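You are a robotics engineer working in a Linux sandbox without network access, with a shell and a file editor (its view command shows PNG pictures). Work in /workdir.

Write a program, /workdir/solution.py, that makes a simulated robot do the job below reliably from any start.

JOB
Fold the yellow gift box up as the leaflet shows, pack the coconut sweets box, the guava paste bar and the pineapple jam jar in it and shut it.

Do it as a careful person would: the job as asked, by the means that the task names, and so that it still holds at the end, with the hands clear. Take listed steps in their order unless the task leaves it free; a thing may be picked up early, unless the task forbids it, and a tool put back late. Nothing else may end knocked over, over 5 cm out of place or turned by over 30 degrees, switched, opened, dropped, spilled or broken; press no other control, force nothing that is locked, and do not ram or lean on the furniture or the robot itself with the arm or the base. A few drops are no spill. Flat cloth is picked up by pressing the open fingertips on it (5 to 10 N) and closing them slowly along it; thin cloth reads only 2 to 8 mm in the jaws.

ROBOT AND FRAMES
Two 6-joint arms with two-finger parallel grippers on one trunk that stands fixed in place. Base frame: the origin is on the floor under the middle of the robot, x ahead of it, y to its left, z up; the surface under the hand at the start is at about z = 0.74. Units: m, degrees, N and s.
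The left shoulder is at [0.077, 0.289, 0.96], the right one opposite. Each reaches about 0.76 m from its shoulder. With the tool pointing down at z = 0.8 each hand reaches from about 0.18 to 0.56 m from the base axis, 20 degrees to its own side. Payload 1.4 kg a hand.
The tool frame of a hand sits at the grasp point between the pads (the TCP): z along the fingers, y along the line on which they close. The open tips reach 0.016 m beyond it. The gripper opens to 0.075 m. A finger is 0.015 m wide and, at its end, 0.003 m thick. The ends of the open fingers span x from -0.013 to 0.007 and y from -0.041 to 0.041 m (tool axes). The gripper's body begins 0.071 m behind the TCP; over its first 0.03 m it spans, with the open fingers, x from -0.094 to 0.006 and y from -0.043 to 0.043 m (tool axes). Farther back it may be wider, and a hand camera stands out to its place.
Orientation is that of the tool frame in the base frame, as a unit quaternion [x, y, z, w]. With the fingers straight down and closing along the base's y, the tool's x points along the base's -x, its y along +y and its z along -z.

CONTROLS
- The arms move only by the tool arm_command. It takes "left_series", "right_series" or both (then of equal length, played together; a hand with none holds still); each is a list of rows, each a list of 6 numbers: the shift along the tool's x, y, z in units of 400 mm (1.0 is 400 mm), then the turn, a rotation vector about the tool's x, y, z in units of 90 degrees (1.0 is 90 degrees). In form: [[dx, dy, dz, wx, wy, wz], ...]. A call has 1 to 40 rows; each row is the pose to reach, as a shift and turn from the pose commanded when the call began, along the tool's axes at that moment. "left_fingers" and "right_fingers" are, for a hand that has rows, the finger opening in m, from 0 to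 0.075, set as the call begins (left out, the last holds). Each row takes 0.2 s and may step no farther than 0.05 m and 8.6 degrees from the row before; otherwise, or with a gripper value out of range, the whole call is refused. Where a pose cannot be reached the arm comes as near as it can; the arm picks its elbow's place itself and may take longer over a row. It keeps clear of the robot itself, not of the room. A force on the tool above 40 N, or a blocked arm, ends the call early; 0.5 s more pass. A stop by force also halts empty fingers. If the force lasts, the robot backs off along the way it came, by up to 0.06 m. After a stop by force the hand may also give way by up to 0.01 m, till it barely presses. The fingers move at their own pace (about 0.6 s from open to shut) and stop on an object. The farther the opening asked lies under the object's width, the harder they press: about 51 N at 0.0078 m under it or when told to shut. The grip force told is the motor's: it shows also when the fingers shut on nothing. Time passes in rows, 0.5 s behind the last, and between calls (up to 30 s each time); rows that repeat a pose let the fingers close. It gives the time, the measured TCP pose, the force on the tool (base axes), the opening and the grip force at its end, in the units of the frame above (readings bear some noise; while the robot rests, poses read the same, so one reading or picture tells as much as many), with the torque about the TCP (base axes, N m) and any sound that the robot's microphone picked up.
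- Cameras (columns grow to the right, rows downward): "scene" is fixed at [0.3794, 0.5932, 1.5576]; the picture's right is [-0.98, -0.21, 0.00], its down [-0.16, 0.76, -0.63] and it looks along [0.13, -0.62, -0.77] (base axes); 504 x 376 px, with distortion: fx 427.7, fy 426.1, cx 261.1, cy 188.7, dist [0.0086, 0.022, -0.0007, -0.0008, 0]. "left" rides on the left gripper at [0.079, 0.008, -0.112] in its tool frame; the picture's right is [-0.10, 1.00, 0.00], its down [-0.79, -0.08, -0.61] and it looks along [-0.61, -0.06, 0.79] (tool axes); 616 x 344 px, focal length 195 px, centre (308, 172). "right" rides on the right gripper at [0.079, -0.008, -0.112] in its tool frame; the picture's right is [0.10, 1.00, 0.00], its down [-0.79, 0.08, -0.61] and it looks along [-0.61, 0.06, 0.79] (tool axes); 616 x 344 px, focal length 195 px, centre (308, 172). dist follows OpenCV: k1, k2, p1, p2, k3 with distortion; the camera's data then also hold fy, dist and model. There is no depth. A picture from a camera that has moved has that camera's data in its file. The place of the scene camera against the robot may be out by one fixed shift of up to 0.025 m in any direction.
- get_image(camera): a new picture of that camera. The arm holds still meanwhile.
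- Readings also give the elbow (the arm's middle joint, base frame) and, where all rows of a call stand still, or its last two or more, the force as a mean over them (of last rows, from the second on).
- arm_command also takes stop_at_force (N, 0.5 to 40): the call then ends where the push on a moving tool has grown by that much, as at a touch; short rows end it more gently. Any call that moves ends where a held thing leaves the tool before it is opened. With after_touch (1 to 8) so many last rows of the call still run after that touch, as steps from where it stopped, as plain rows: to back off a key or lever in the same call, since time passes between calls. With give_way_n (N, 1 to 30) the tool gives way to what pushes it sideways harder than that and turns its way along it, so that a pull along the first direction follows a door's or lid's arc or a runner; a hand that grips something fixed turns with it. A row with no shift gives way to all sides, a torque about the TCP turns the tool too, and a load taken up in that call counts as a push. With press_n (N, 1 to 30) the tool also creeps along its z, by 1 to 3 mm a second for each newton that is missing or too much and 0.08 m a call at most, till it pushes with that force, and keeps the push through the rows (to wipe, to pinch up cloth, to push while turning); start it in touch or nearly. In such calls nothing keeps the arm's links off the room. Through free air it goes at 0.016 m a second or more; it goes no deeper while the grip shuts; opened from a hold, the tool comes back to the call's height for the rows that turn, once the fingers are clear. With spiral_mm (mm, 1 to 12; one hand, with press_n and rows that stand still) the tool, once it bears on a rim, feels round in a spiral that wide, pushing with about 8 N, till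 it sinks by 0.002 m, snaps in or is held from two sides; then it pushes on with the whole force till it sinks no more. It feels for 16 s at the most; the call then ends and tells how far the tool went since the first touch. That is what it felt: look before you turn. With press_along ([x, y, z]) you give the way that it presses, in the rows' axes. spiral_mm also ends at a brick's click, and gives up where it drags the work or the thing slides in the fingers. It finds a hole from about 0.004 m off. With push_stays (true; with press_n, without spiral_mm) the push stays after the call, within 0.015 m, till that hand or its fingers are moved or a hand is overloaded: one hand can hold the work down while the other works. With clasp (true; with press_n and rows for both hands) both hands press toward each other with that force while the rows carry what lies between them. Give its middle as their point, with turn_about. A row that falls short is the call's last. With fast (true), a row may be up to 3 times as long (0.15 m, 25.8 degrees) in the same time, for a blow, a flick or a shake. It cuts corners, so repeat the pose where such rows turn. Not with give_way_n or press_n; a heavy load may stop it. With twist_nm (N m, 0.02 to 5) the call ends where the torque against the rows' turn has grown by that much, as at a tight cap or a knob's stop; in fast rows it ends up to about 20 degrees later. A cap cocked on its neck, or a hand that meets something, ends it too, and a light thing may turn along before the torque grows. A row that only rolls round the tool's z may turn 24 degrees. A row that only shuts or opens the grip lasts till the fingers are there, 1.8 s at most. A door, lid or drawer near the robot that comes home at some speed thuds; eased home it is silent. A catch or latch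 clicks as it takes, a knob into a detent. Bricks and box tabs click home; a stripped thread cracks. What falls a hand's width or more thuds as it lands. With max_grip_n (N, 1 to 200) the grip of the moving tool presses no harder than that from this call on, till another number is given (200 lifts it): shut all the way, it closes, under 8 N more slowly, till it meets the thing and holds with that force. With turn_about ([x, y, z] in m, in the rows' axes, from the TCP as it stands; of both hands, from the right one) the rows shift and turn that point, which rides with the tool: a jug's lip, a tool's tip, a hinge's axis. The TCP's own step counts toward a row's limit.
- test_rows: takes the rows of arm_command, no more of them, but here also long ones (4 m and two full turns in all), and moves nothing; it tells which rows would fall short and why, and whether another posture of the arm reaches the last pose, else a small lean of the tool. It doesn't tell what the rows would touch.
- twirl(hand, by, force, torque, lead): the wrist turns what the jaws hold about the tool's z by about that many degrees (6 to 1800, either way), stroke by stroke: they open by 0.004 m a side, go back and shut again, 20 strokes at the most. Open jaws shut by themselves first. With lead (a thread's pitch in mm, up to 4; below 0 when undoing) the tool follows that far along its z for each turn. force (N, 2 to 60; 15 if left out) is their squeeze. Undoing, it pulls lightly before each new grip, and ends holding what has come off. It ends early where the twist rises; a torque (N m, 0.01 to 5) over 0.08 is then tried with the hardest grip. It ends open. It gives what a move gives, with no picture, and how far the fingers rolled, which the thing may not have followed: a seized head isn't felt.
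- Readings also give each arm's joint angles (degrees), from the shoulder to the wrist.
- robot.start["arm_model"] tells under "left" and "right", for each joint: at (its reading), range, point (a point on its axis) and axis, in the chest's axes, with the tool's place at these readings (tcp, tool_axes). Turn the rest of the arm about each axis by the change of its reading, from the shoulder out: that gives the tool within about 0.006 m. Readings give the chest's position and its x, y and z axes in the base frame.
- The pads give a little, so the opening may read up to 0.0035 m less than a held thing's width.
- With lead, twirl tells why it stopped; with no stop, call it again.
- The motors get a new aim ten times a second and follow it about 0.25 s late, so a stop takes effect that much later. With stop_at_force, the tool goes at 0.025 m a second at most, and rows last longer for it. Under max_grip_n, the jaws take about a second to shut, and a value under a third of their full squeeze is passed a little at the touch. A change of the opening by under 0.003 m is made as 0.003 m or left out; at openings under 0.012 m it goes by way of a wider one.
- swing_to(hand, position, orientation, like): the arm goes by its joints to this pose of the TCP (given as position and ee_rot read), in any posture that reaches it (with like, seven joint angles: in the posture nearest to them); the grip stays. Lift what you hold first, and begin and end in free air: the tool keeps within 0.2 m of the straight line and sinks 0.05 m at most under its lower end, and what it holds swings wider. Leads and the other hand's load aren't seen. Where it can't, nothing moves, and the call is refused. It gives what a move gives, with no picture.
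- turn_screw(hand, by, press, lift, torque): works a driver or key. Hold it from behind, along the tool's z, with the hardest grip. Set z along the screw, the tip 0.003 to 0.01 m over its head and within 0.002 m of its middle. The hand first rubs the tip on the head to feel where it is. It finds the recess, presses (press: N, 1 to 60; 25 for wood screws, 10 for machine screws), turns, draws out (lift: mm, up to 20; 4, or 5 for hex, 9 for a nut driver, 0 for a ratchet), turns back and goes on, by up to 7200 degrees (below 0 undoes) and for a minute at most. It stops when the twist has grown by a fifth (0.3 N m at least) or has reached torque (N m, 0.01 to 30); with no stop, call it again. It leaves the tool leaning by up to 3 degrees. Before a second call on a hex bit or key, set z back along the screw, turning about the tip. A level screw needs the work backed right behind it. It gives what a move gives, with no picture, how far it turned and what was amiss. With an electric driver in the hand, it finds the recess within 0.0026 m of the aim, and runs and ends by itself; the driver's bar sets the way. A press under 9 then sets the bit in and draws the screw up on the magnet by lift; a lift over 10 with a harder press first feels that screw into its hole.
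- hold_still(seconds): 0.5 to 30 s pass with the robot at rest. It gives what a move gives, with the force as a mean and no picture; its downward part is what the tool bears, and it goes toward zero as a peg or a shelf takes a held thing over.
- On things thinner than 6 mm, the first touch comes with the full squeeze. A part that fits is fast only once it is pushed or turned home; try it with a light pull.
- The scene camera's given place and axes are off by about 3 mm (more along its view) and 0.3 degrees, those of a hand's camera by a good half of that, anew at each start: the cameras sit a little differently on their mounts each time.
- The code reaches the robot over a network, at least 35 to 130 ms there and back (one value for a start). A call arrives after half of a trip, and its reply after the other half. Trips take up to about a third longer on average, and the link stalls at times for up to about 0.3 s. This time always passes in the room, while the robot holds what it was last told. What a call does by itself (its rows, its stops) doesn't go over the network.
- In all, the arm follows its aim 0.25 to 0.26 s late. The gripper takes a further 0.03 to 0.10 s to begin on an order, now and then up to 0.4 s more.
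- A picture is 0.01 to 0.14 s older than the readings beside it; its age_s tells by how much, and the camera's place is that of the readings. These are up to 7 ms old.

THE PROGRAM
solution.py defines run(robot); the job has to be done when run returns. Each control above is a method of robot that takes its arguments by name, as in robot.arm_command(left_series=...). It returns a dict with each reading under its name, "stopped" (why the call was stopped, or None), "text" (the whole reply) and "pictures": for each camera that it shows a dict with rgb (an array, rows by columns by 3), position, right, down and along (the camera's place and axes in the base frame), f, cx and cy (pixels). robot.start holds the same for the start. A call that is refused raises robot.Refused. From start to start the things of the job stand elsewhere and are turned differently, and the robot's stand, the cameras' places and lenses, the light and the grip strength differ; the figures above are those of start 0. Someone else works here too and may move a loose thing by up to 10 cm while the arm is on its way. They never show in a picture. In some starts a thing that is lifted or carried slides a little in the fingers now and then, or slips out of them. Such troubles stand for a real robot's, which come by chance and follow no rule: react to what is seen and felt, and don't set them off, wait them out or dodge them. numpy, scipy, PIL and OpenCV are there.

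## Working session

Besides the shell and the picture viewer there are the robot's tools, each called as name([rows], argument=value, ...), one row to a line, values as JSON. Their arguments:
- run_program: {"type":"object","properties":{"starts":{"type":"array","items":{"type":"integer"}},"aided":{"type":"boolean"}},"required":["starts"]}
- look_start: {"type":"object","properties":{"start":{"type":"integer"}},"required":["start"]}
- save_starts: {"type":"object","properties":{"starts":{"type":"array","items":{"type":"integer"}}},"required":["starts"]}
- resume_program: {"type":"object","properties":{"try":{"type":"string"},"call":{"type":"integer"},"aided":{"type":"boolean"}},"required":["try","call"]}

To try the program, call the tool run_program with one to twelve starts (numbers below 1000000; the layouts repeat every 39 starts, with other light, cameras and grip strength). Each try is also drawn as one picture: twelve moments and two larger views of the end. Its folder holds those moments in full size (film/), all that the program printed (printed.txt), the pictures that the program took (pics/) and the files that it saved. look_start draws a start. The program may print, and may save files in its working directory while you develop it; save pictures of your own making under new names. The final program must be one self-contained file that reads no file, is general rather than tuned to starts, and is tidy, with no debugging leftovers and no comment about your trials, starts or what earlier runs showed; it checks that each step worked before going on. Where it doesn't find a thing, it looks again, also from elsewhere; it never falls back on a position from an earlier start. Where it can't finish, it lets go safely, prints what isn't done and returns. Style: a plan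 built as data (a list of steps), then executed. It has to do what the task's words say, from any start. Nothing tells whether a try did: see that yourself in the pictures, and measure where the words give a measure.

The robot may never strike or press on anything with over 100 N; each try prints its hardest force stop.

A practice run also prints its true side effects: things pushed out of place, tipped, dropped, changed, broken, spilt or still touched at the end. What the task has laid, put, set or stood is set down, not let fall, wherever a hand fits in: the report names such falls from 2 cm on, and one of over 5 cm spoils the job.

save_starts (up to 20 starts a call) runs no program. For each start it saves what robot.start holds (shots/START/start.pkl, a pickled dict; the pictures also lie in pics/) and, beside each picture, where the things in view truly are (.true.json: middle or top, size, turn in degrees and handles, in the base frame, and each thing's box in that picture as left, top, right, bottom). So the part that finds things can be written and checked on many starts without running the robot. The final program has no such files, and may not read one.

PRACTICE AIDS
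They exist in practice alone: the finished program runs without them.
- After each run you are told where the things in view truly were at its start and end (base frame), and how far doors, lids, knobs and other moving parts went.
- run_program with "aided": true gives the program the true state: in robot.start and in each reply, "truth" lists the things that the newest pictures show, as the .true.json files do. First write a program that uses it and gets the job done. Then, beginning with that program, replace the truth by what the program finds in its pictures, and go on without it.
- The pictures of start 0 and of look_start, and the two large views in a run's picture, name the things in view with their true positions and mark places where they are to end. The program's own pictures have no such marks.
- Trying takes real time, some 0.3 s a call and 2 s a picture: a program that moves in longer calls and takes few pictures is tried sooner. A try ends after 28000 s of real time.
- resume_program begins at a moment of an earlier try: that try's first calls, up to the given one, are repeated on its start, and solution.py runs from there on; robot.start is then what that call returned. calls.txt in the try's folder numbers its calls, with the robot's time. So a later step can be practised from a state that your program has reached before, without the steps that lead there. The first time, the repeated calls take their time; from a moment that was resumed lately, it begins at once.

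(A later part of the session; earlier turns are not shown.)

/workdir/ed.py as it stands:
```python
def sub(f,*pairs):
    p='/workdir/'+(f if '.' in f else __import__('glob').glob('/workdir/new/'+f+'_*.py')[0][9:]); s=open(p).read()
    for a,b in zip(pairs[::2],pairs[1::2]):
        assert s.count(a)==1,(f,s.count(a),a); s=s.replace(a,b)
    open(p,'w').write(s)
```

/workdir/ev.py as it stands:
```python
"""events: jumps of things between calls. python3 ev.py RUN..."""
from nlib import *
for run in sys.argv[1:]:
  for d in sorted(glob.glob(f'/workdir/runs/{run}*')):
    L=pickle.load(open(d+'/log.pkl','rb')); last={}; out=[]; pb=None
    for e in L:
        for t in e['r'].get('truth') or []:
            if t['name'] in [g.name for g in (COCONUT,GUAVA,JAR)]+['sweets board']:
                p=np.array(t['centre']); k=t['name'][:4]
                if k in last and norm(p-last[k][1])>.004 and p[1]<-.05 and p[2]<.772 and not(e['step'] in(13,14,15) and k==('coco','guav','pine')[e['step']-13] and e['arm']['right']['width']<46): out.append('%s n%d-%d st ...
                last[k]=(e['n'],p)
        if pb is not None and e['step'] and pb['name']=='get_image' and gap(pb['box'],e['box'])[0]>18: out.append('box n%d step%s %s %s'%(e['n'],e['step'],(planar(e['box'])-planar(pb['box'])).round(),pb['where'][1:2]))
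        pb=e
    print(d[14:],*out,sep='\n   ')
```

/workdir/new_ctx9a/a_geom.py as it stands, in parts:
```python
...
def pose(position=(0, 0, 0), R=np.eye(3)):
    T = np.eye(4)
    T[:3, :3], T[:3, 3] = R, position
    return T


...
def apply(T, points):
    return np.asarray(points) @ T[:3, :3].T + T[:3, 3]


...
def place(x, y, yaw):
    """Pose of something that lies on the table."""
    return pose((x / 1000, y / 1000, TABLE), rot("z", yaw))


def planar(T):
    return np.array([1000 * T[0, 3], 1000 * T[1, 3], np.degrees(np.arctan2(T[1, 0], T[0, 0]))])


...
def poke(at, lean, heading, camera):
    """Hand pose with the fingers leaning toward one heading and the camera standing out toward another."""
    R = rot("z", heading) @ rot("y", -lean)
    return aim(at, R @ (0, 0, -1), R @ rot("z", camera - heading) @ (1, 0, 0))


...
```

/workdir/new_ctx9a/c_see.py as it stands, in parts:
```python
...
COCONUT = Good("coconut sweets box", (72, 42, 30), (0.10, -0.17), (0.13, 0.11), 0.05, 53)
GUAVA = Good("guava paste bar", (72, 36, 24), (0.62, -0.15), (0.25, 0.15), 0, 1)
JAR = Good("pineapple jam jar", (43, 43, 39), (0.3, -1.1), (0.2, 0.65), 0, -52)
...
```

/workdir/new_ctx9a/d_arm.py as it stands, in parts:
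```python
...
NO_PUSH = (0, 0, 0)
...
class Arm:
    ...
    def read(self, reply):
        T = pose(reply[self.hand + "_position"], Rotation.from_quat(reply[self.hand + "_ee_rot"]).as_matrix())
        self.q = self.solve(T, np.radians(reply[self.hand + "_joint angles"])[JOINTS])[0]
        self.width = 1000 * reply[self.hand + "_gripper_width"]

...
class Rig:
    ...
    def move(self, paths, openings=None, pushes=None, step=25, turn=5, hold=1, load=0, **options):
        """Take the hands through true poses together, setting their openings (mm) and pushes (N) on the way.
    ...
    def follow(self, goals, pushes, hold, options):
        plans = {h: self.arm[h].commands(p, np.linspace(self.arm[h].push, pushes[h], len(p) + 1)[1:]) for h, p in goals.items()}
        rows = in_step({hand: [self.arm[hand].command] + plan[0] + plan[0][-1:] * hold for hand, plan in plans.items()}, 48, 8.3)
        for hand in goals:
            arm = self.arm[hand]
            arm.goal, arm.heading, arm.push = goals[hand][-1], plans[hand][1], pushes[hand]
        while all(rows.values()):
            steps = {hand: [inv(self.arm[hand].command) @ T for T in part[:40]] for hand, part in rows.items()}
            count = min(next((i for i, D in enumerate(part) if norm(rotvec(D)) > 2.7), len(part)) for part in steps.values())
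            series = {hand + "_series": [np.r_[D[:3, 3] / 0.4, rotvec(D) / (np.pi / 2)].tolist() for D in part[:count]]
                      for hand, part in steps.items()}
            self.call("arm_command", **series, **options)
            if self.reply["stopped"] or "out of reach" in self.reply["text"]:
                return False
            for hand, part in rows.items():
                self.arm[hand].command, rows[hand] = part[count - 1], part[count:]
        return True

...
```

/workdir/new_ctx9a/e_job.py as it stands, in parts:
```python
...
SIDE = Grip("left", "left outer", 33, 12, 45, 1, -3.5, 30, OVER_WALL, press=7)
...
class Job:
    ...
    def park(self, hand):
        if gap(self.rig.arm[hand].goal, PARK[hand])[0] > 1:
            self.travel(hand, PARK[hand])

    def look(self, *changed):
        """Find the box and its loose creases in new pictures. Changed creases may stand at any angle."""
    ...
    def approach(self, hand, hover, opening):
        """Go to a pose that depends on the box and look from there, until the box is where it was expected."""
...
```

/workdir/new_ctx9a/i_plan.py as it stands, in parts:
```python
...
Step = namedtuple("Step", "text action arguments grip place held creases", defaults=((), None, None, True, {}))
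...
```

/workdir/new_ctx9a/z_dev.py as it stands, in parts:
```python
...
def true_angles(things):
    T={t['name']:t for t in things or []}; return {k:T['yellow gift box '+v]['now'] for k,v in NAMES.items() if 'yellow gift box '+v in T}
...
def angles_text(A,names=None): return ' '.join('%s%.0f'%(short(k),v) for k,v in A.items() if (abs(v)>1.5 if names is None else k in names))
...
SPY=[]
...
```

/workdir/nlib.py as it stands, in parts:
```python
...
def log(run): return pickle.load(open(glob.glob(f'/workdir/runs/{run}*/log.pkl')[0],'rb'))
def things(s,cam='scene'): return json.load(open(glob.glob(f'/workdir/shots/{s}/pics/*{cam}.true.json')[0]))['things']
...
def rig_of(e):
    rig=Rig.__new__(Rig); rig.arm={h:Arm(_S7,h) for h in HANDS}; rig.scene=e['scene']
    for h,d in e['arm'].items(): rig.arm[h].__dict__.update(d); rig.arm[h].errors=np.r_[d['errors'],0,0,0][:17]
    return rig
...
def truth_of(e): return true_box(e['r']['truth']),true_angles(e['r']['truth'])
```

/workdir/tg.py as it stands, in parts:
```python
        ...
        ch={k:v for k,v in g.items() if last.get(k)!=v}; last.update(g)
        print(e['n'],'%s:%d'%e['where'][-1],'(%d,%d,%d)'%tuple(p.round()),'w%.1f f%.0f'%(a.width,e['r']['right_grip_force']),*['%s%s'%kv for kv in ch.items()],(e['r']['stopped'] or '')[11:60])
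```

run_program(starts=[15,16,17,29,125], aided=true)

```text
start 15: the program ran to its end; ended at 931 s after 613 calls; force stops 0; side effects: none; picture: runs/086_start15/film.png
truly, at the start (base frame, m): yellow gift box middle [0.451, 0.163, 0.741], turned -60.0 degrees; coconut sweets box middle [0.578, -0.219, 0.765], turned -98.0 degrees; yellow gift box inside top [0.455, 0.165, 0.743], turned -60.0 degrees; guava paste bar middle [0.494, -0.202, 0.762], turned -98.0 degrees; pineapple jam jar middle [0.414, -0.186, 0.769], turned -101.0 degrees; yellow gift box front wall middle [0.38, 0.123, 0.741], turned to 0.0 degrees (shut 90.0, open 0.0); yellow gift box left front ear middle [0.322, 0.227, 0.741], turned to -0.0 degrees (shut 90.0, open 0.0); sweets board middle [0.494, -0.202, 0.745], turned -101.0 degrees; yellow gift box right front ear middle [0.441, 0.02, 0.741], turned to -0.0 degrees (shut 90.0, open 0.0); yellow gift box left outer wall middle [0.389, 0.271, 0.741], turned to -0.0 degrees (shut 90.0, open 0.0); yellow gift box left wall top middle [0.375, 0.296, 0.741], turned to 0.0 degrees (shut 90.0, open 0.0); yellow gift box left inner wall middle [0.361, 0.32, 0.741], turned to 0.0 degrees (shut 90.0, open 0.0); yellow gift box right outer wall middle [0.513, 0.056, 0.741], turned to -0.0 degrees (shut 90.0, open 0.0); yellow gift box back wall middle [0.522, 0.204, 0.741], turned to -0.0 degrees (shut 90.0, open 0.0); yellow gift box right wall top middle [0.527, 0.031, 0.741], turned to 0.0 degrees (shut 90.0, open 0.0); yellow gift box left back ear middle [0.461, 0.307, 0.741], turned to 0.0 degrees (shut 90.0, open 0.0)
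truly, at the end (base frame, m): yellow gift box left wall top middle [0.354, 0.195, 0.793], turned to 81.9 degrees (shut 90.0, open 0.0); yellow gift box left outer wall middle [0.351, 0.197, 0.767], turned to 89.5 degrees (shut 90.0, open 0.0); yellow gift box left inner wall middle [0.356, 0.192, 0.768], turned to 97.2 degrees (shut 90.0, open 0.0); sweets board middle [0.494, -0.202, 0.745], turned -101.0 degrees; yellow gift box lid middle [0.419, 0.126, 0.79], turned to 90.9 degrees (shut 90.0, open 0.0); yellow gift box back wall middle [0.46, 0.164, 0.767], turned to 91.5 degrees (shut 90.0, open 0.0); yellow gift box tuck flap middle [0.38, 0.088, 0.766], turned to 88.6 degrees (shut 90.0, open 0.0); yellow gift box front wall middle [0.378, 0.086, 0.767], turned to 89.0 degrees (shut 90.0, open 0.0); yellow gift box right wall top middle [0.485, 0.056, 0.793], turned to 80.7 degrees (shut 90.0, open 0.0); yellow gift box right outer wall middle [0.487, 0.054, 0.767], turned to 89.5 degrees (shut 90.0, open 0.0); yellow gift box right inner wall middle [0.482, 0.059, 0.769], turned to 98.4 degrees (shut 90.0, open 0.0)
truly, parts that move: yellow gift box front wall turns from 90 (shut) to 0 (open) degrees: 0 at the start, 0 to 95.8 on the way, 89 at the end; yellow gift box left front ear turns from 90 (shut) to 0 (open) degrees: -0 at the start, -0 to 159.6 on the way, 89.5 at the end; yellow gift box right front ear turns from 90 (shut) to 0 (open) degrees: -0 at the start, -0 to 154.5 on the way, 89.5 at the end; yellow gift box left outer wall turns from 90 (shut) to 0 (open) degrees: -0 at the start, -0 to 90.6 on the way, 89.5 at the end; yellow gift box left wall top turns from 90 (shut) to 0 (open) degrees: 0 at the start, 0 to 98.5 on the way, 81.9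 at the end; yellow gift box left inner wall turns from 90 (shut) to 0 (open) degrees: 0 at the start, 0 to 108 on the way, 97.2 at the end; yellow gift box right outer wall turns from 90 (shut) to 0 (open) degrees: -0 at the start, -0.4 to 90.5 on the way, 89.5 at the end; yellow gift box back wall turns from 90 (shut) to 0 (open) degrees: -0 at the start, -0.2 to 146.8 on the way, 91.5 at the end
END 613 930.4 front89 back92 lid91 tuck89 Lo90 Lt82 Li97 Ro90 Rt81 Ri98

start 16: the program ran to its end; ended at 909 s after 604 calls; force stops 0; side effects: none; picture: runs/086_start16/film.png
truly, at the start (base frame, m): yellow gift box middle [0.446, 0.136, 0.741], turned -96.0 degrees; coconut sweets box middle [0.603, -0.176, 0.765], turned -56.0 degrees; yellow gift box inside top [0.45, 0.135, 0.743], turned -96.0 degrees; guava paste bar middle [0.531, -0.22, 0.762], turned -56.0 degrees; pineapple jam jar middle [0.461, -0.263, 0.769], turned -59.0 degrees; yellow gift box front wall middle [0.365, 0.145, 0.741], turned to 0.0 degrees (shut 90.0, open 0.0); yellow gift box right front ear middle [0.353, 0.026, 0.741], turned to -0.0 degrees (shut 90.0, open 0.0); yellow gift box right outer wall middle [0.433, 0.012, 0.741], turned to -0.0 degrees (shut 90.0, open 0.0); yellow gift box right wall top middle [0.43, -0.016, 0.741], turned to 0.0 degrees (shut 90.0, open 0.0); yellow gift box right inner wall middle [0.426, -0.044, 0.741], turned to 0.0 degrees (shut 90.0, open 0.0); yellow gift box left front ear middle [0.379, 0.263, 0.741], turned to -0.0 degrees (shut 90.0, open 0.0); sweets board middle [0.531, -0.22, 0.745], turned -59.0 degrees; yellow gift box back wall middle [0.528, 0.127, 0.741], turned to -0.0 degrees (shut 90.0, open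 0.0); yellow gift box right back ear middle [0.513, 0.008, 0.741], turned to 0.0 degrees (shut 90.0, open 0.0); yellow gift box left outer wall middle [0.459, 0.259, 0.741], turned to -0.0 degrees (shut 90.0, open 0.0); yellow gift box left wall top middle [0.463, 0.288, 0.741], turned to 0.0 degrees (shut 90.0, open 0.0)
truly, at the end (base frame, m): yellow gift box left wall top middle [0.354, 0.197, 0.793], turned to 79.8 degrees (shut 90.0, open 0.0); yellow gift box left outer wall middle [0.352, 0.2, 0.767], turned to 89.5 degrees (shut 90.0, open 0.0); yellow gift box left inner wall middle [0.357, 0.195, 0.769], turned to 99.3 degrees (shut 90.0, open 0.0); sweets board middle [0.531, -0.22, 0.745], turned -59.0 degrees; yellow gift box lid middle [0.421, 0.13, 0.791], turned to 90.3 degrees (shut 90.0, open 0.0); yellow gift box back wall middle [0.461, 0.169, 0.767], turned to 91.5 degrees (shut 90.0, open 0.0); yellow gift box tuck flap middle [0.383, 0.092, 0.767], turned to 89.3 degrees (shut 90.0, open 0.0); yellow gift box front wall middle [0.38, 0.09, 0.767], turned to 88.9 degrees (shut 90.0, open 0.0); yellow gift box right wall top middle [0.488, 0.062, 0.793], turned to 81.8 degrees (shut 90.0, open 0.0); yellow gift box right lid wing middle [0.482, 0.067, 0.772], turned to 88.7 degrees (shut 90.0, open 0.0); yellow gift box right outer wall middle [0.49, 0.059, 0.767], turned to 89.5 degrees (shut 90.0, open 0.0); yellow gift box right inner wall middle [0.485, 0.065, 0.768], turned to 97.3 degrees (shut 90.0, open 0.0)
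truly, parts that move: yellow gift box front wall turns from 90 (shut) to 0 (open) degrees: 0 at the start, 0 to 96.4 on the way, 88.9 at the end; yellow gift box right front ear turns from 90 (shut) to 0 (open) degrees: -0 at the start, -0 to 159.8 on the way, 89.5 at the end; yellow gift box right outer wall turns from 90 (shut) to 0 (open) degrees: -0 at the start, -0.6 to 90.6 on the way, 89.5 at the end; yellow gift box right wall top turns from 90 (shut) to 0 (open) degrees: 0 at the start, 0 to 99.1 on the way, 81.8 at the end; yellow gift box right inner wall turns from 90 (shut) to 0 (open) degrees: 0 at the start, 0 to 110.8 on the way, 97.3 at the end; yellow gift box left front ear turns from 90 (shut) to 0 (open) degrees: -0 at the start, -0 to 159.3 on the way, 89.5 at the end; yellow gift box back wall turns from 90 (shut) to 0 (open) degrees: -0 at the start, -0 to 147 on the way, 91.5 at the end; yellow gift box right back ear turns from 90 (shut) to 0 (open) degrees: 0 at the start, -26.1 to 155.3 on the way, 89.5 at the end
END 604 908.6 front89 back92 lid90 tuck89 Lo90 Lt80 Li99 Ro90 Rt82 Ri97 Rw89

start 17: the program ran to its end; ended at 946 s after 627 calls; force stops 0; side effects: none; picture: runs/086_start17/film.png
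truly, at the start (base frame, m): yellow gift box middle [0.416, 0.129, 0.741], turned -75.0 degrees; coconut sweets box middle [0.608, -0.208, 0.765], turned -94.0 degrees; yellow gift box inside top [0.419, 0.13, 0.743], turned -75.0 degrees; guava paste bar middle [0.524, -0.198, 0.762], turned -94.0 degrees; pineapple jam jar middle [0.442, -0.187, 0.769], turned -97.0 degrees; yellow gift box front wall middle [0.337, 0.107, 0.741], turned to 0.0 degrees (shut 90.0, open 0.0); yellow gift box left front ear middle [0.306, 0.222, 0.741], turned to -0.0 degrees (shut 90.0, open 0.0); yellow gift box right front ear middle [0.369, -0.008, 0.741], turned to -0.0 degrees (shut 90.0, open 0.0); yellow gift box left outer wall middle [0.383, 0.248, 0.741], turned to -0.0 degrees (shut 90.0, open 0.0); yellow gift box right inner wall middle [0.464, -0.046, 0.741], turned to 0.0 degrees (shut 90.0, open 0.0); yellow gift box left wall top middle [0.375, 0.276, 0.741], turned to 0.0 degrees (shut 90.0, open 0.0); yellow gift box right wall top middle [0.456, -0.019, 0.741], turned to 0.0 degrees (shut 90.0, open 0.0); yellow gift box right outer wall middle [0.448, 0.009, 0.741], turned to -0.0 degrees (shut 90.0, open 0.0); yellow gift box left inner wall middle [0.368, 0.303, 0.741], turned to 0.0 degrees (shut 90.0, open 0.0); yellow gift box back wall middle [0.495, 0.15, 0.741], turned to -0.0 degrees (shut 90.0, open 0.0); yellow gift box left back ear middle [0.462, 0.265, 0.741], turned to 0.0 degrees (shut 90.0, open 0.0)
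truly, at the end (base frame, m): yellow gift box left wall top middle [0.35, 0.192, 0.793], turned to 82.5 degrees (shut 90.0, open 0.0); yellow gift box left outer wall middle [0.347, 0.194, 0.767], turned to 89.5 degrees (shut 90.0, open 0.0); yellow gift box left lid wing middle [0.355, 0.185, 0.773], turned to 88.7 degrees (shut 90.0, open 0.0); yellow gift box left inner wall middle [0.352, 0.189, 0.768], turned to 96.7 degrees (shut 90.0, open 0.0); sweets board middle [0.524, -0.198, 0.745], turned -97.0 degrees; yellow gift box lid middle [0.416, 0.123, 0.791], turned to 89.8 degrees (shut 90.0, open 0.0); yellow gift box back wall middle [0.456, 0.161, 0.767], turned to 91.5 degrees (shut 90.0, open 0.0); yellow gift box tuck flap middle [0.377, 0.085, 0.768], turned to 89.8 degrees (shut 90.0, open 0.0); yellow gift box front wall middle [0.374, 0.083, 0.767], turned to 88.9 degrees (shut 90.0, open 0.0); yellow gift box right wall top middle [0.481, 0.054, 0.793], turned to 80.2 degrees (shut 90.0, open 0.0); yellow gift box right lid wing middle [0.475, 0.059, 0.773], turned to 88.7 degrees (shut 90.0, open 0.0); yellow gift box right outer wall middle [0.484, 0.052, 0.767], turned to 89.5 degrees (shut 90.0, open 0.0); yellow gift box right inner wall middle [0.479, 0.057, 0.769], turned to 98.9 degrees (shut 90.0, open 0.0)
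truly, parts that move: yellow gift box front wall turns from 90 (shut) to 0 (open) degrees: 0 at the start, 0 to 95 on the way, 88.9 at the end; yellow gift box left front ear turns from 90 (shut) to 0 (open) degrees: -0 at the start, -0 to 156.6 on the way, 89.5 at the end; yellow gift box right front ear turns from 90 (shut) to 0 (open) degrees: -0 at the start, -0 to 156.2 on the way, 89.5 at the end; yellow gift box left outer wall turns from 90 (shut) to 0 (open) degrees: -0 at the start, -0 to 90.5 on the way, 89.5 at the end; yellow gift box right inner wall turns from 90 (shut) to 0 (open) degrees: 0 at the start, 0 to 101.3 on the way, 98.9 at the end; yellow gift box left wall top turns from 90 (shut) to 0 (open) degrees: 0 at the start, 0 to 98.9 on the way, 82.5 at the end; yellow gift box right wall top turns from 90 (shut) to 0 (open) degrees: 0 at the start, 0 to 98.6 on the way, 80.2 at the end; yellow gift box right outer wall turns from 90 (shut) to 0 (open) degrees: -0 at the start, -0.6 to 90.5 on the way, 89.5 at the end
fold the left wing in: the left wing crease stands at only 36 degrees
18 FAIL n533 t795 (400,33,0) Lw37
END 627 945.5 front89 back92 lid90 tuck90 Lo90 Lt82 Li97 Lw89 Ro90 Rt80 Ri99 Rw89

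start 29: the program ran to its end; ended at 931 s after 600 calls; force stops 0; side effects: none; picture: runs/086_start29/film.png
truly, at the start (base frame, m): yellow gift box middle [0.422, 0.139, 0.741], turned -76.0 degrees; coconut sweets box middle [0.581, -0.213, 0.765], turned -93.0 degrees; yellow gift box inside top [0.426, 0.14, 0.743], turned -76.0 degrees; guava paste bar middle [0.496, -0.203, 0.762], turned -93.0 degrees; pineapple jam jar middle [0.415, -0.194, 0.769], turned -96.0 degrees; yellow gift box front wall middle [0.343, 0.119, 0.741], turned to 0.0 degrees (shut 90.0, open 0.0); yellow gift box left front ear middle [0.314, 0.235, 0.741], turned to -0.0 degrees (shut 90.0, open 0.0); yellow gift box left outer wall middle [0.391, 0.259, 0.741], turned to -0.0 degrees (shut 90.0, open 0.0); yellow gift box left wall top middle [0.384, 0.287, 0.741], turned to 0.0 degrees (shut 90.0, open 0.0); sweets board middle [0.496, -0.203, 0.745], turned -96.0 degrees; yellow gift box back wall middle [0.501, 0.159, 0.741], turned to -0.0 degrees (shut 90.0, open 0.0); yellow gift box left inner wall middle [0.377, 0.314, 0.741], turned to 0.0 degrees (shut 90.0, open 0.0); yellow gift box left back ear middle [0.47, 0.275, 0.741], turned to 0.0 degrees (shut 90.0, open 0.0); yellow gift box right front ear middle [0.373, 0.003, 0.741], turned to -0.0 degrees (shut 90.0, open 0.0); yellow gift box right inner wall middle [0.467, -0.037, 0.741], turned to 0.0 degrees (shut 90.0, open 0.0); yellow gift box right outer wall middle [0.453, 0.019, 0.741], turned to -0.0 degrees (shut 90.0, open 0.0)
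truly, at the end (base frame, m): yellow gift box left wall top middle [0.343, 0.194, 0.793], turned to 79.8 degrees (shut 90.0, open 0.0); yellow gift box left outer wall middle [0.341, 0.197, 0.767], turned to 89.5 degrees (shut 90.0, open 0.0); yellow gift box left lid wing middle [0.348, 0.188, 0.773], turned to 88.7 degrees (shut 90.0, open 0.0); yellow gift box left inner wall middle [0.346, 0.192, 0.769], turned to 99.2 degrees (shut 90.0, open 0.0); sweets board middle [0.496, -0.203, 0.745], turned -96.0 degrees; yellow gift box lid middle [0.409, 0.126, 0.791], turned to 90.0 degrees (shut 90.0, open 0.0); yellow gift box back wall middle [0.449, 0.164, 0.767], turned to 91.5 degrees (shut 90.0, open 0.0); yellow gift box tuck flap middle [0.37, 0.088, 0.767], turned to 89.5 degrees (shut 90.0, open 0.0); yellow gift box front wall middle [0.368, 0.086, 0.767], turned to 88.9 degrees (shut 90.0, open 0.0); yellow gift box right wall top middle [0.475, 0.057, 0.793], turned to 81.2 degrees (shut 90.0, open 0.0); yellow gift box right lid wing middle [0.469, 0.062, 0.773], turned to 88.7 degrees (shut 90.0, open 0.0); yellow gift box right outer wall middle [0.477, 0.054, 0.767], turned to 89.5 degrees (shut 90.0, open 0.0); yellow gift box right inner wall middle [0.472, 0.06, 0.769], turned to 97.9 degrees (shut 90.0, open 0.0)
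truly, parts that move: yellow gift box front wall turns from 90 (shut) to 0 (open) degrees: 0 at the start, 0 to 95.1 on the way, 88.9 at the end; yellow gift box left front ear turns from 90 (shut) to 0 (open) degrees: -0 at the start, -0 to 157 on the way, 89.5 at the end; yellow gift box left outer wall turns from 90 (shut) to 0 (open) degrees: -0 at the start, -0 to 90.5 on the way, 89.5 at the end; yellow gift box left wall top turns from 90 (shut) to 0 (open) degrees: 0 at the start, 0 to 98.3 on the way, 79.8 at the end; yellow gift box back wall turns from 90 (shut) to 0 (open) degrees: -0 at the start, -0 to 148.1 on the way, 91.5 at the end; yellow gift box left inner wall turns from 90 (shut) to 0 (open) degrees: 0 at the start, 0 to 109.8 on the way, 99.2 at the end; yellow gift box left back ear turns from 90 (shut) to 0 (open) degrees: 0 at the start, -28 to 147.4 on the way, 89.5 at the end; yellow gift box right front ear turns from 90 (shut) to 0 (open) degrees: -0 at the start, -0 to 151.5 on the way, 89.5 at the end
END 600 930.9 front89 back92 lid90 tuck90 Lo90 Lt80 Li99 Lw89 Ro90 Rt81 Ri98 Rw89

start 125: the program ran to its end; ended at 932 s after 607 calls; force stops 0; side effects: none; picture: runs/086_start125/film.png
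truly, at the start (base frame, m): yellow gift box middle [0.459, 0.046, 0.741], turned -62.0 degrees; coconut sweets box middle [0.563, -0.251, 0.765], turned -102.0 degrees; yellow gift box inside top [0.463, 0.048, 0.743], turned -62.0 degrees; guava paste bar middle [0.481, -0.229, 0.762], turned -102.0 degrees; pineapple jam jar middle [0.402, -0.207, 0.769], turned -105.0 degrees; sweets board middle [0.481, -0.229, 0.745], turned -105.0 degrees; yellow gift box right front ear middle [0.443, -0.097, 0.741], turned to -0.0 degrees (shut 90.0, open 0.0); yellow gift box left front ear middle [0.332, 0.114, 0.741], turned to -0.0 degrees (shut 90.0, open 0.0); yellow gift box front wall middle [0.387, 0.008, 0.741], turned to 0.0 degrees (shut 90.0, open 0.0); yellow gift box right wall top middle [0.53, -0.089, 0.741], turned to 0.0 degrees (shut 90.0, open 0.0); yellow gift box right inner wall middle [0.544, -0.114, 0.741], turned to 0.0 degrees (shut 90.0, open 0.0); yellow gift box right outer wall middle [0.517, -0.064, 0.741], turned to -0.0 degrees (shut 90.0, open 0.0); yellow gift box left outer wall middle [0.401, 0.156, 0.741], turned to -0.0 degrees (shut 90.0, open 0.0); yellow gift box left wall top middle [0.388, 0.181, 0.741], turned to 0.0 degrees (shut 90.0, open 0.0); yellow gift box left inner wall middle [0.375, 0.206, 0.741], turned to 0.0 degrees (shut 90.0, open 0.0); yellow gift box left back ear middle [0.475, 0.19, 0.741], turned to 0.0 degrees (shut 90.0, open 0.0)
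truly, at the end (base frame, m): yellow gift box left wall top middle [0.335, 0.195, 0.793], turned to 82.2 degrees (shut 90.0, open 0.0); yellow gift box left outer wall middle [0.333, 0.197, 0.767], turned to 89.5 degrees (shut 90.0, open 0.0); yellow gift box left inner wall middle [0.338, 0.192, 0.768], turned to 96.9 degrees (shut 90.0, open 0.0); sweets board middle [0.481, -0.229, 0.745], turned -105.0 degrees; yellow gift box lid middle [0.403, 0.128, 0.79], turned to 90.9 degrees (shut 90.0, open 0.0); yellow gift box back wall middle [0.442, 0.167, 0.767], turned to 91.5 degrees (shut 90.0, open 0.0); yellow gift box front wall middle [0.362, 0.087, 0.767], turned to 89.1 degrees (shut 90.0, open 0.0); yellow gift box right wall top middle [0.47, 0.06, 0.793], turned to 81.1 degrees (shut 90.0, open 0.0); yellow gift box right outer wall middle [0.472, 0.058, 0.767], turned to 89.5 degrees (shut 90.0, open 0.0); yellow gift box right inner wall middle [0.467, 0.063, 0.769], turned to 98.0 degrees (shut 90.0, open 0.0)
truly, parts that move: yellow gift box right front ear turns from 90 (shut) to 0 (open) degrees: -0 at the start, -0 to 155.1 on the way, 89.5 at the end; yellow gift box left front ear turns from 90 (shut) to 0 (open) degrees: -0 at the start, -0 to 158.1 on the way, 89.5 at the end; yellow gift box front wall turns from 90 (shut) to 0 (open) degrees: 0 at the start, 0 to 95.6 on the way, 89.1 at the end; yellow gift box right wall top turns from 90 (shut) to 0 (open) degrees: 0 at the start, 0 to 98.8 on the way, 81.1 at the end; yellow gift box right inner wall turns from 90 (shut) to 0 (open) degrees: 0 at the start, 0 to 111.6 on the way, 98 at the end; yellow gift box right outer wall turns from 90 (shut) to 0 (open) degrees: -0 at the start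, -0.6 to 90.5 on the way, 89.5 at the end; yellow gift box left outer wall turns from 90 (shut) to 0 (open) degrees: -0 at the start, -0 to 90.6 on the way, 89.5 at the end; yellow gift box left wall top turns from 90 (shut) to 0 (open) degrees: 0 at the start, 0 to 98.2 on the way, 82.2 at the end
END 607 931.2 front89 back92 lid91 Lo90 Lt82 Li97 Ro90 Rt81 Ri98
```

```bash
cd /workdir; python3 ev.py 086; cat > q.py <<'E'
from nlib import *
for d in sorted(glob.glob('runs/08[236]*')):
    L=pickle.load(open(d+'/log.pkl','rb')); E=[e for e in L if e['step']==20]
    if not E: continue
    i=max(i for i,e in enumerate(E) if e['name']=='hold_still'); s=''
    for e in E[i-3:]:
        if e['name']!='get_image': s+=' %.1f'%truth_of(e)[1].get('lid',0)
    # goods in box frame at the end of packing
    e=[e for e in L if e['step']==15][-1]; B=truth_of(e)[0]; G={}
    for x in L:
        if x['step'] in(15,16):
            Bx=truth_of(x)[0]
            for t in x['r']['truth']:
                if Bx is not None and t['name'][:4] in('coco','guav','pine'): G[t['name'][:4]]=(apply(inv(Bx),t['centre'])*1000).round().astype(int).tolist()+[round((t['yaw']-planar(Bx)[2]+90)%180-90)]
    print(d[5:],s,'est %.1f'%L[-1]['angle']['lid'],*G.values())
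E
python3 q.py; grep -hE "^  (search|fit)" runs/086*/detail.txt; python3 tr.py 086_start17 515 530 Lw,lid | cut -c1-120
```

```text
086_start125
086_start15
   box n54 step1 [20.  3.  1.] [('look', 1480)]
   box n172 step4 [ 0. 19. -1.] [('look', 1480)]
086_start16
   box n160 step4 [ 0. 18. -0.] [('look', 1480)]
086_start17
   guav n394-395 step13 [-8.  4.  0.]
   guav n415-416 step14 [ 4. -1.  0.]
086_start29
   box n160 step4 [-1. 20. -0.] [('look', 1480)]
082_start117  81.8 90.9 90.9 90.9 90.9 90.9 est 89.0 [1, 52, 18, -1] [-3, 4, 15, 1] [5, -47, 22, 58]
082_start118  81.4 90.1 90.2 90.2 90.2 90.2 est 89.0 [-1, 51, 18, 0] [1, 4, 15, 4] [5, -49, 22, 48]
082_start155  81.8 87.5 89.8 90.1 90.0 90.0 est 89.0 [3, 52, 18, 2] [6, 7, 15, 0] [-1, -51, 22, 44]
083_start120  80.5 89.3 89.3 89.4 89.3 89.3 est 89.0 [0, 52, 18, 0] [2, 6, 15, -3] [3, -50, 22, 31]
083_start121  81.5 88.3 88.3 88.3 88.2 88.2 est 89.0 [2, 52, 18, -2] [5, 7, 15, -2] [4, -49, 22, 16]
083_start122  80.9 90.2 90.4 90.4 90.3 90.3 est 89.0 [0, 53, 18, 1] [2, 5, 15, -4] [4, -47, 22, 43]
083_start126  82.0 90.1 90.9 90.9 90.9 90.9 est 89.0 [-1, 51, 18, -1] [3, 3, 15, 3] [4, -51, 22, 48]
086_start125  81.5 90.9 90.9 90.9 90.9 90.9 est 89.0 [-1, 51, 18, 1] [-1, 5, 15, -2] [0, -51, 22, 15]
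086_start15  81.1 90.5 90.9 90.9 90.9 90.9 est 89.0 [0, 51, 18, 2] [8, 5, 15, -3] [0, -49, 22, 19]
086_start16  80.5 90.2 90.3 90.3 90.3 90.3 est 89.0 [-5, 53, 18, 0] [-1, 6, 15, 0] [1, -48, 22, 62]
086_start17  80.6 89.6 89.8 89.8 89.8 89.8 est 89.0 [-1, 51, 18, 3] [-5, 6, 15, 4] [1, -48, 22, 24]
086_start29  81.4 89.9 90.0 90.1 90.0 90.0 est 89.0 [1, 50, 18, 1] [-1, 5, 15, 2] [4, -51, 22, 24]
515 fold_flap:1044 l(60,120,112)e(-2,0,-3)a1 w0.0 box+1,+0,+0 lid5 Lw1  
516 fold_flap:1047 l(34,112,113)e(3,3,0)a0 w0.0 box+1,+0,+0 lid5 Lw43  
517 fold_flap:1047 l(10,75,109)e(-12,-8,-3)a4 w0.0 box+1,+0,+0 lid5 Lw67  
518 fold_flap:1047 l(46,60,124)e(9,-1,11)a3 w0.0 box+1,+0,+0 lid5 Lw50  
519 fold_flap:1048 box+1,+0,+0 lid5 Lw50  
520 fold_flap:1049 l(35,149,143)e(1,2,1)a1 w0.0 box+1,+0,+0 lid5 Lw37  
524 withdraw:804 l(32,150,140)e(0,2,-3)a0 w0.0 box+1,+0,+0 lid5 Lw37  
525 withdraw:805 l(20,185,200)e(1,1,1)a1 w0.0 box+1,+0,+0 lid5 Lw37  
526 withdraw:807:684 l(-94,312,195)e(-1,1,0)a0 w0.0 box+1,+0,+0 lid5 Lw37  
527 withdraw:802:771 box+1,+0,+0 lid5 Lw37  
528 withdraw:802:772 r(49,-48,152)e(1,1,0)a0 w66.2 box+1,+0,+0 lid5 Lw37  
529 withdraw:802:774 r(10,-50,226)e(-2,-2,-1)a1 w66.2 box+1,+0,+0 lid5 Lw37  
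530 withdraw:807:684 r(-75,-264,191)e(-1,1,1)a0 w66.2 box+1,+0,+0 lid5 Lw37  
```

```bash
cd /workdir && cat > q.py <<'E'
from nlib import *
for d in sorted(glob.glob('runs/08[1236]*')):
    L=pickle.load(open(d+'/log.pkl','rb')); k=int(d.split('start')[1])%39; T0={t['name']:t for c in('scene','left','right') for t in things(k,c)}; s=''
    for name,step in (('yellow gift box',0),('coconut sweets box',12),('guava paste bar',12),('pineapple jam jar',12),('sweets board',20)):
        c=[t for e in L if e['step']<=step for t in e['r']['truth'] if t['name']==name]
        if c and name in T0: s+=' %.0f'%(1000*norm(np.subtract(c[-1]['centre'],T0[name]['centre'])))
    # slide in the fingers: good in the tool frame between first lift and set-down
    for step,g in zip((13,14,15),(COCONUT,GUAVA,JAR)):
        P=[]
        for e in L:
            if e['step']==step and e['name']=='arm_command' and abs(e['r']['right_gripper_width']*1000-g.size[1])<4 and e['r']['right_grip_force']>10:
                a=rig_of(e).arm['right']; a.read(e['r']); t=[t for t in e['r']['truth'] if t['name']==g.name]
                if t: P.append(apply(inv(a.pose())@e['gauge'],t[0]['centre'])*1000)
        if P: s+=' |%s'%np.ptp(P,axis=0).round()
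    print(d[5:],s, {w for e in L for w in __import__('re').findall(r'heard: ([a-z, ]+)',e['r']['text'])})
E
python3 q.py
```

```text
081_start41  0 0 0 0 0 {'click, click'}
081_start56  0 0 0 0 |[4. 3. 2.] |[2. 2. 2.] |[2. 3. 1.] {'click, click'}
081_start71  0 0 0 0 0 {'click, click'}
081_start77  0 0 0 0 0 {'click, click'}
082_start117  0 0 0 0 0 |[4. 5. 5.] |[5. 6. 3.] |[3. 2. 1.] {'click, click'}
082_start118  0 0 0 0 0 |[2. 8. 9.] |[5. 6. 6.] |[5. 3. 2.] {'click, click'}
082_start139  0 0 0 0 0 set()
082_start155  0 0 0 0 0 |[4. 5. 5.] |[4. 4. 3.] |[3. 2. 2.] {'click, click'}
083_start120  0 0 0 0 0 |[3. 1. 3.] |[2. 2. 3.] |[3. 3. 2.] {'click, click'}
083_start121  0 0 0 0 0 |[8. 5. 7.] |[6. 3. 5.] |[5. 3. 2.] {'click, click'}
083_start122  0 0 0 0 0 |[3. 3. 5.] |[2. 4. 5.] |[3. 3. 1.] {'click, click'}
083_start123  0 0 0 0 0 set()
083_start125  0 0 0 0 0 set()
083_start126  0 0 0 0 0 |[2. 4. 3.] |[2. 4. 4.] |[2. 2. 1.] {'click, click'}
086_start125  0 0 0 0 0 |[2. 3. 1.] |[2. 3. 1.] |[2. 3. 1.] {'click, click'}
086_start15  0 0 0 0 0 |[3. 3. 2.] |[2. 3. 2.] |[2. 2. 2.] {'click, click'}
086_start16  0 0 0 0 0 |[3. 6. 5.] |[3. 7. 4.] |[3. 3. 1.] {'click, click'}
086_start17  0 0 0 0 |[4. 3. 1.] |[2. 2. 2.] |[2. 3. 1.] {'click, click'}
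086_start29  0 0 0 0 0 |[4. 3. 4.] |[4. 2. 4.] |[2. 3. 2.] {'click, click'}
```

```bash
cd /workdir && python3 - <<'E'
from ed import sub
sub('h','''    job.angle.update(lid=89, tuck=90)
    job.park("left")
    job.look("lid")
''','''    job.angle.update(lid=89, tuck=90)
    job.park("left")
    job.look("lid")


def press_lid(job):
    """Press on the lid near its front edge with the fingertips."""
    def at(height):
        return job.box @ poke((-35, 0, height), 20, 0, 180)

    job.approach("right", lambda: at(125), 0)
    job.move("right", at(70))
    job.move("right", at(53), push=(0, 0, -8), step=4, hold=5)
    job.move("right", at(125), push=NO_PUSH)
    job.park("right")
    job.look("lid")
''','inside the front wall, and press home."""','inside the front wall."""','swing both down till','and swing both down till')
sub('i','''    Step("shut the lid", shut_lid, (), SIDE, place(415, 125, 45), False, {"lid": 84}),
''','''    Step("shut the lid", shut_lid, (), SIDE, place(415, 125, 45), False, {"lid": 78}),
    Step("press the lid home", press_lid, creases={"lid": 85}),
''')
sub('z',"if k==0: J.gauge=","if k==0 and B is not None: J.gauge=","print('END',spy.n,spy.t,angles_text(true_angles(spy.truth)))","print('END',spy.n,spy.t,'lid est %.1f'%J.angle['lid'])",
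"    J=SPY[0].job; t=","    J=SPY[0].job; J.gauge=getattr(J,'gauge',np.eye(4)); t=")
E
python3 ndry.py "(20,21,(481,135,39),2)" 2>&1 | tail -8; ./nmk "last=99"
```

```text
20 shut the lid  rows 159 states 846
      box left 10 ('body', 'tuck') shut_lid:62 882
      travel left 2 ('finger', 'tuck') travel:38<park:42<clear:142 865
21 press the lid home  rows 48 states 906
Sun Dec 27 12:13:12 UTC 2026
```

```bash
cd /workdir; wc -l new/*.py solution.py; cat nmk
```

```text
   115 new/a_geom.py
    90 new/b_blank.py
   238 new/c_see.py
   199 new/d_arm.py
   253 new/e_job.py
   294 new/f_fold.py
   100 new/g_pack.py
    86 new/h_shut.py
    74 new/i_plan.py
    91 new/z_dev.py
  1541 solution.py
  3081 total
#!/bin/bash
# ./nmk "last=3,run='070_start1',first=2" : dev build;  ./nmk final : tidy build
cd /workdir
if [ "$1" = final ]; then cat new/[a-y]_*.py > solution.py; else (cat new/*.py; echo "def run(robot): dev_run(robot,$1)") > solution.py; fi
python3 -m py_compile solution.py; date
python3 - "$1" <<'P'
import sys,re,pickle
m=re.search(r"run='(\w+)',first=(\d+)",sys.argv[1])
if m: print('resume',m[1],pickle.load(open(f'/workdir/runs/{m[1]}/marks.pkl','rb'))[int(m[2])][0])
P
```

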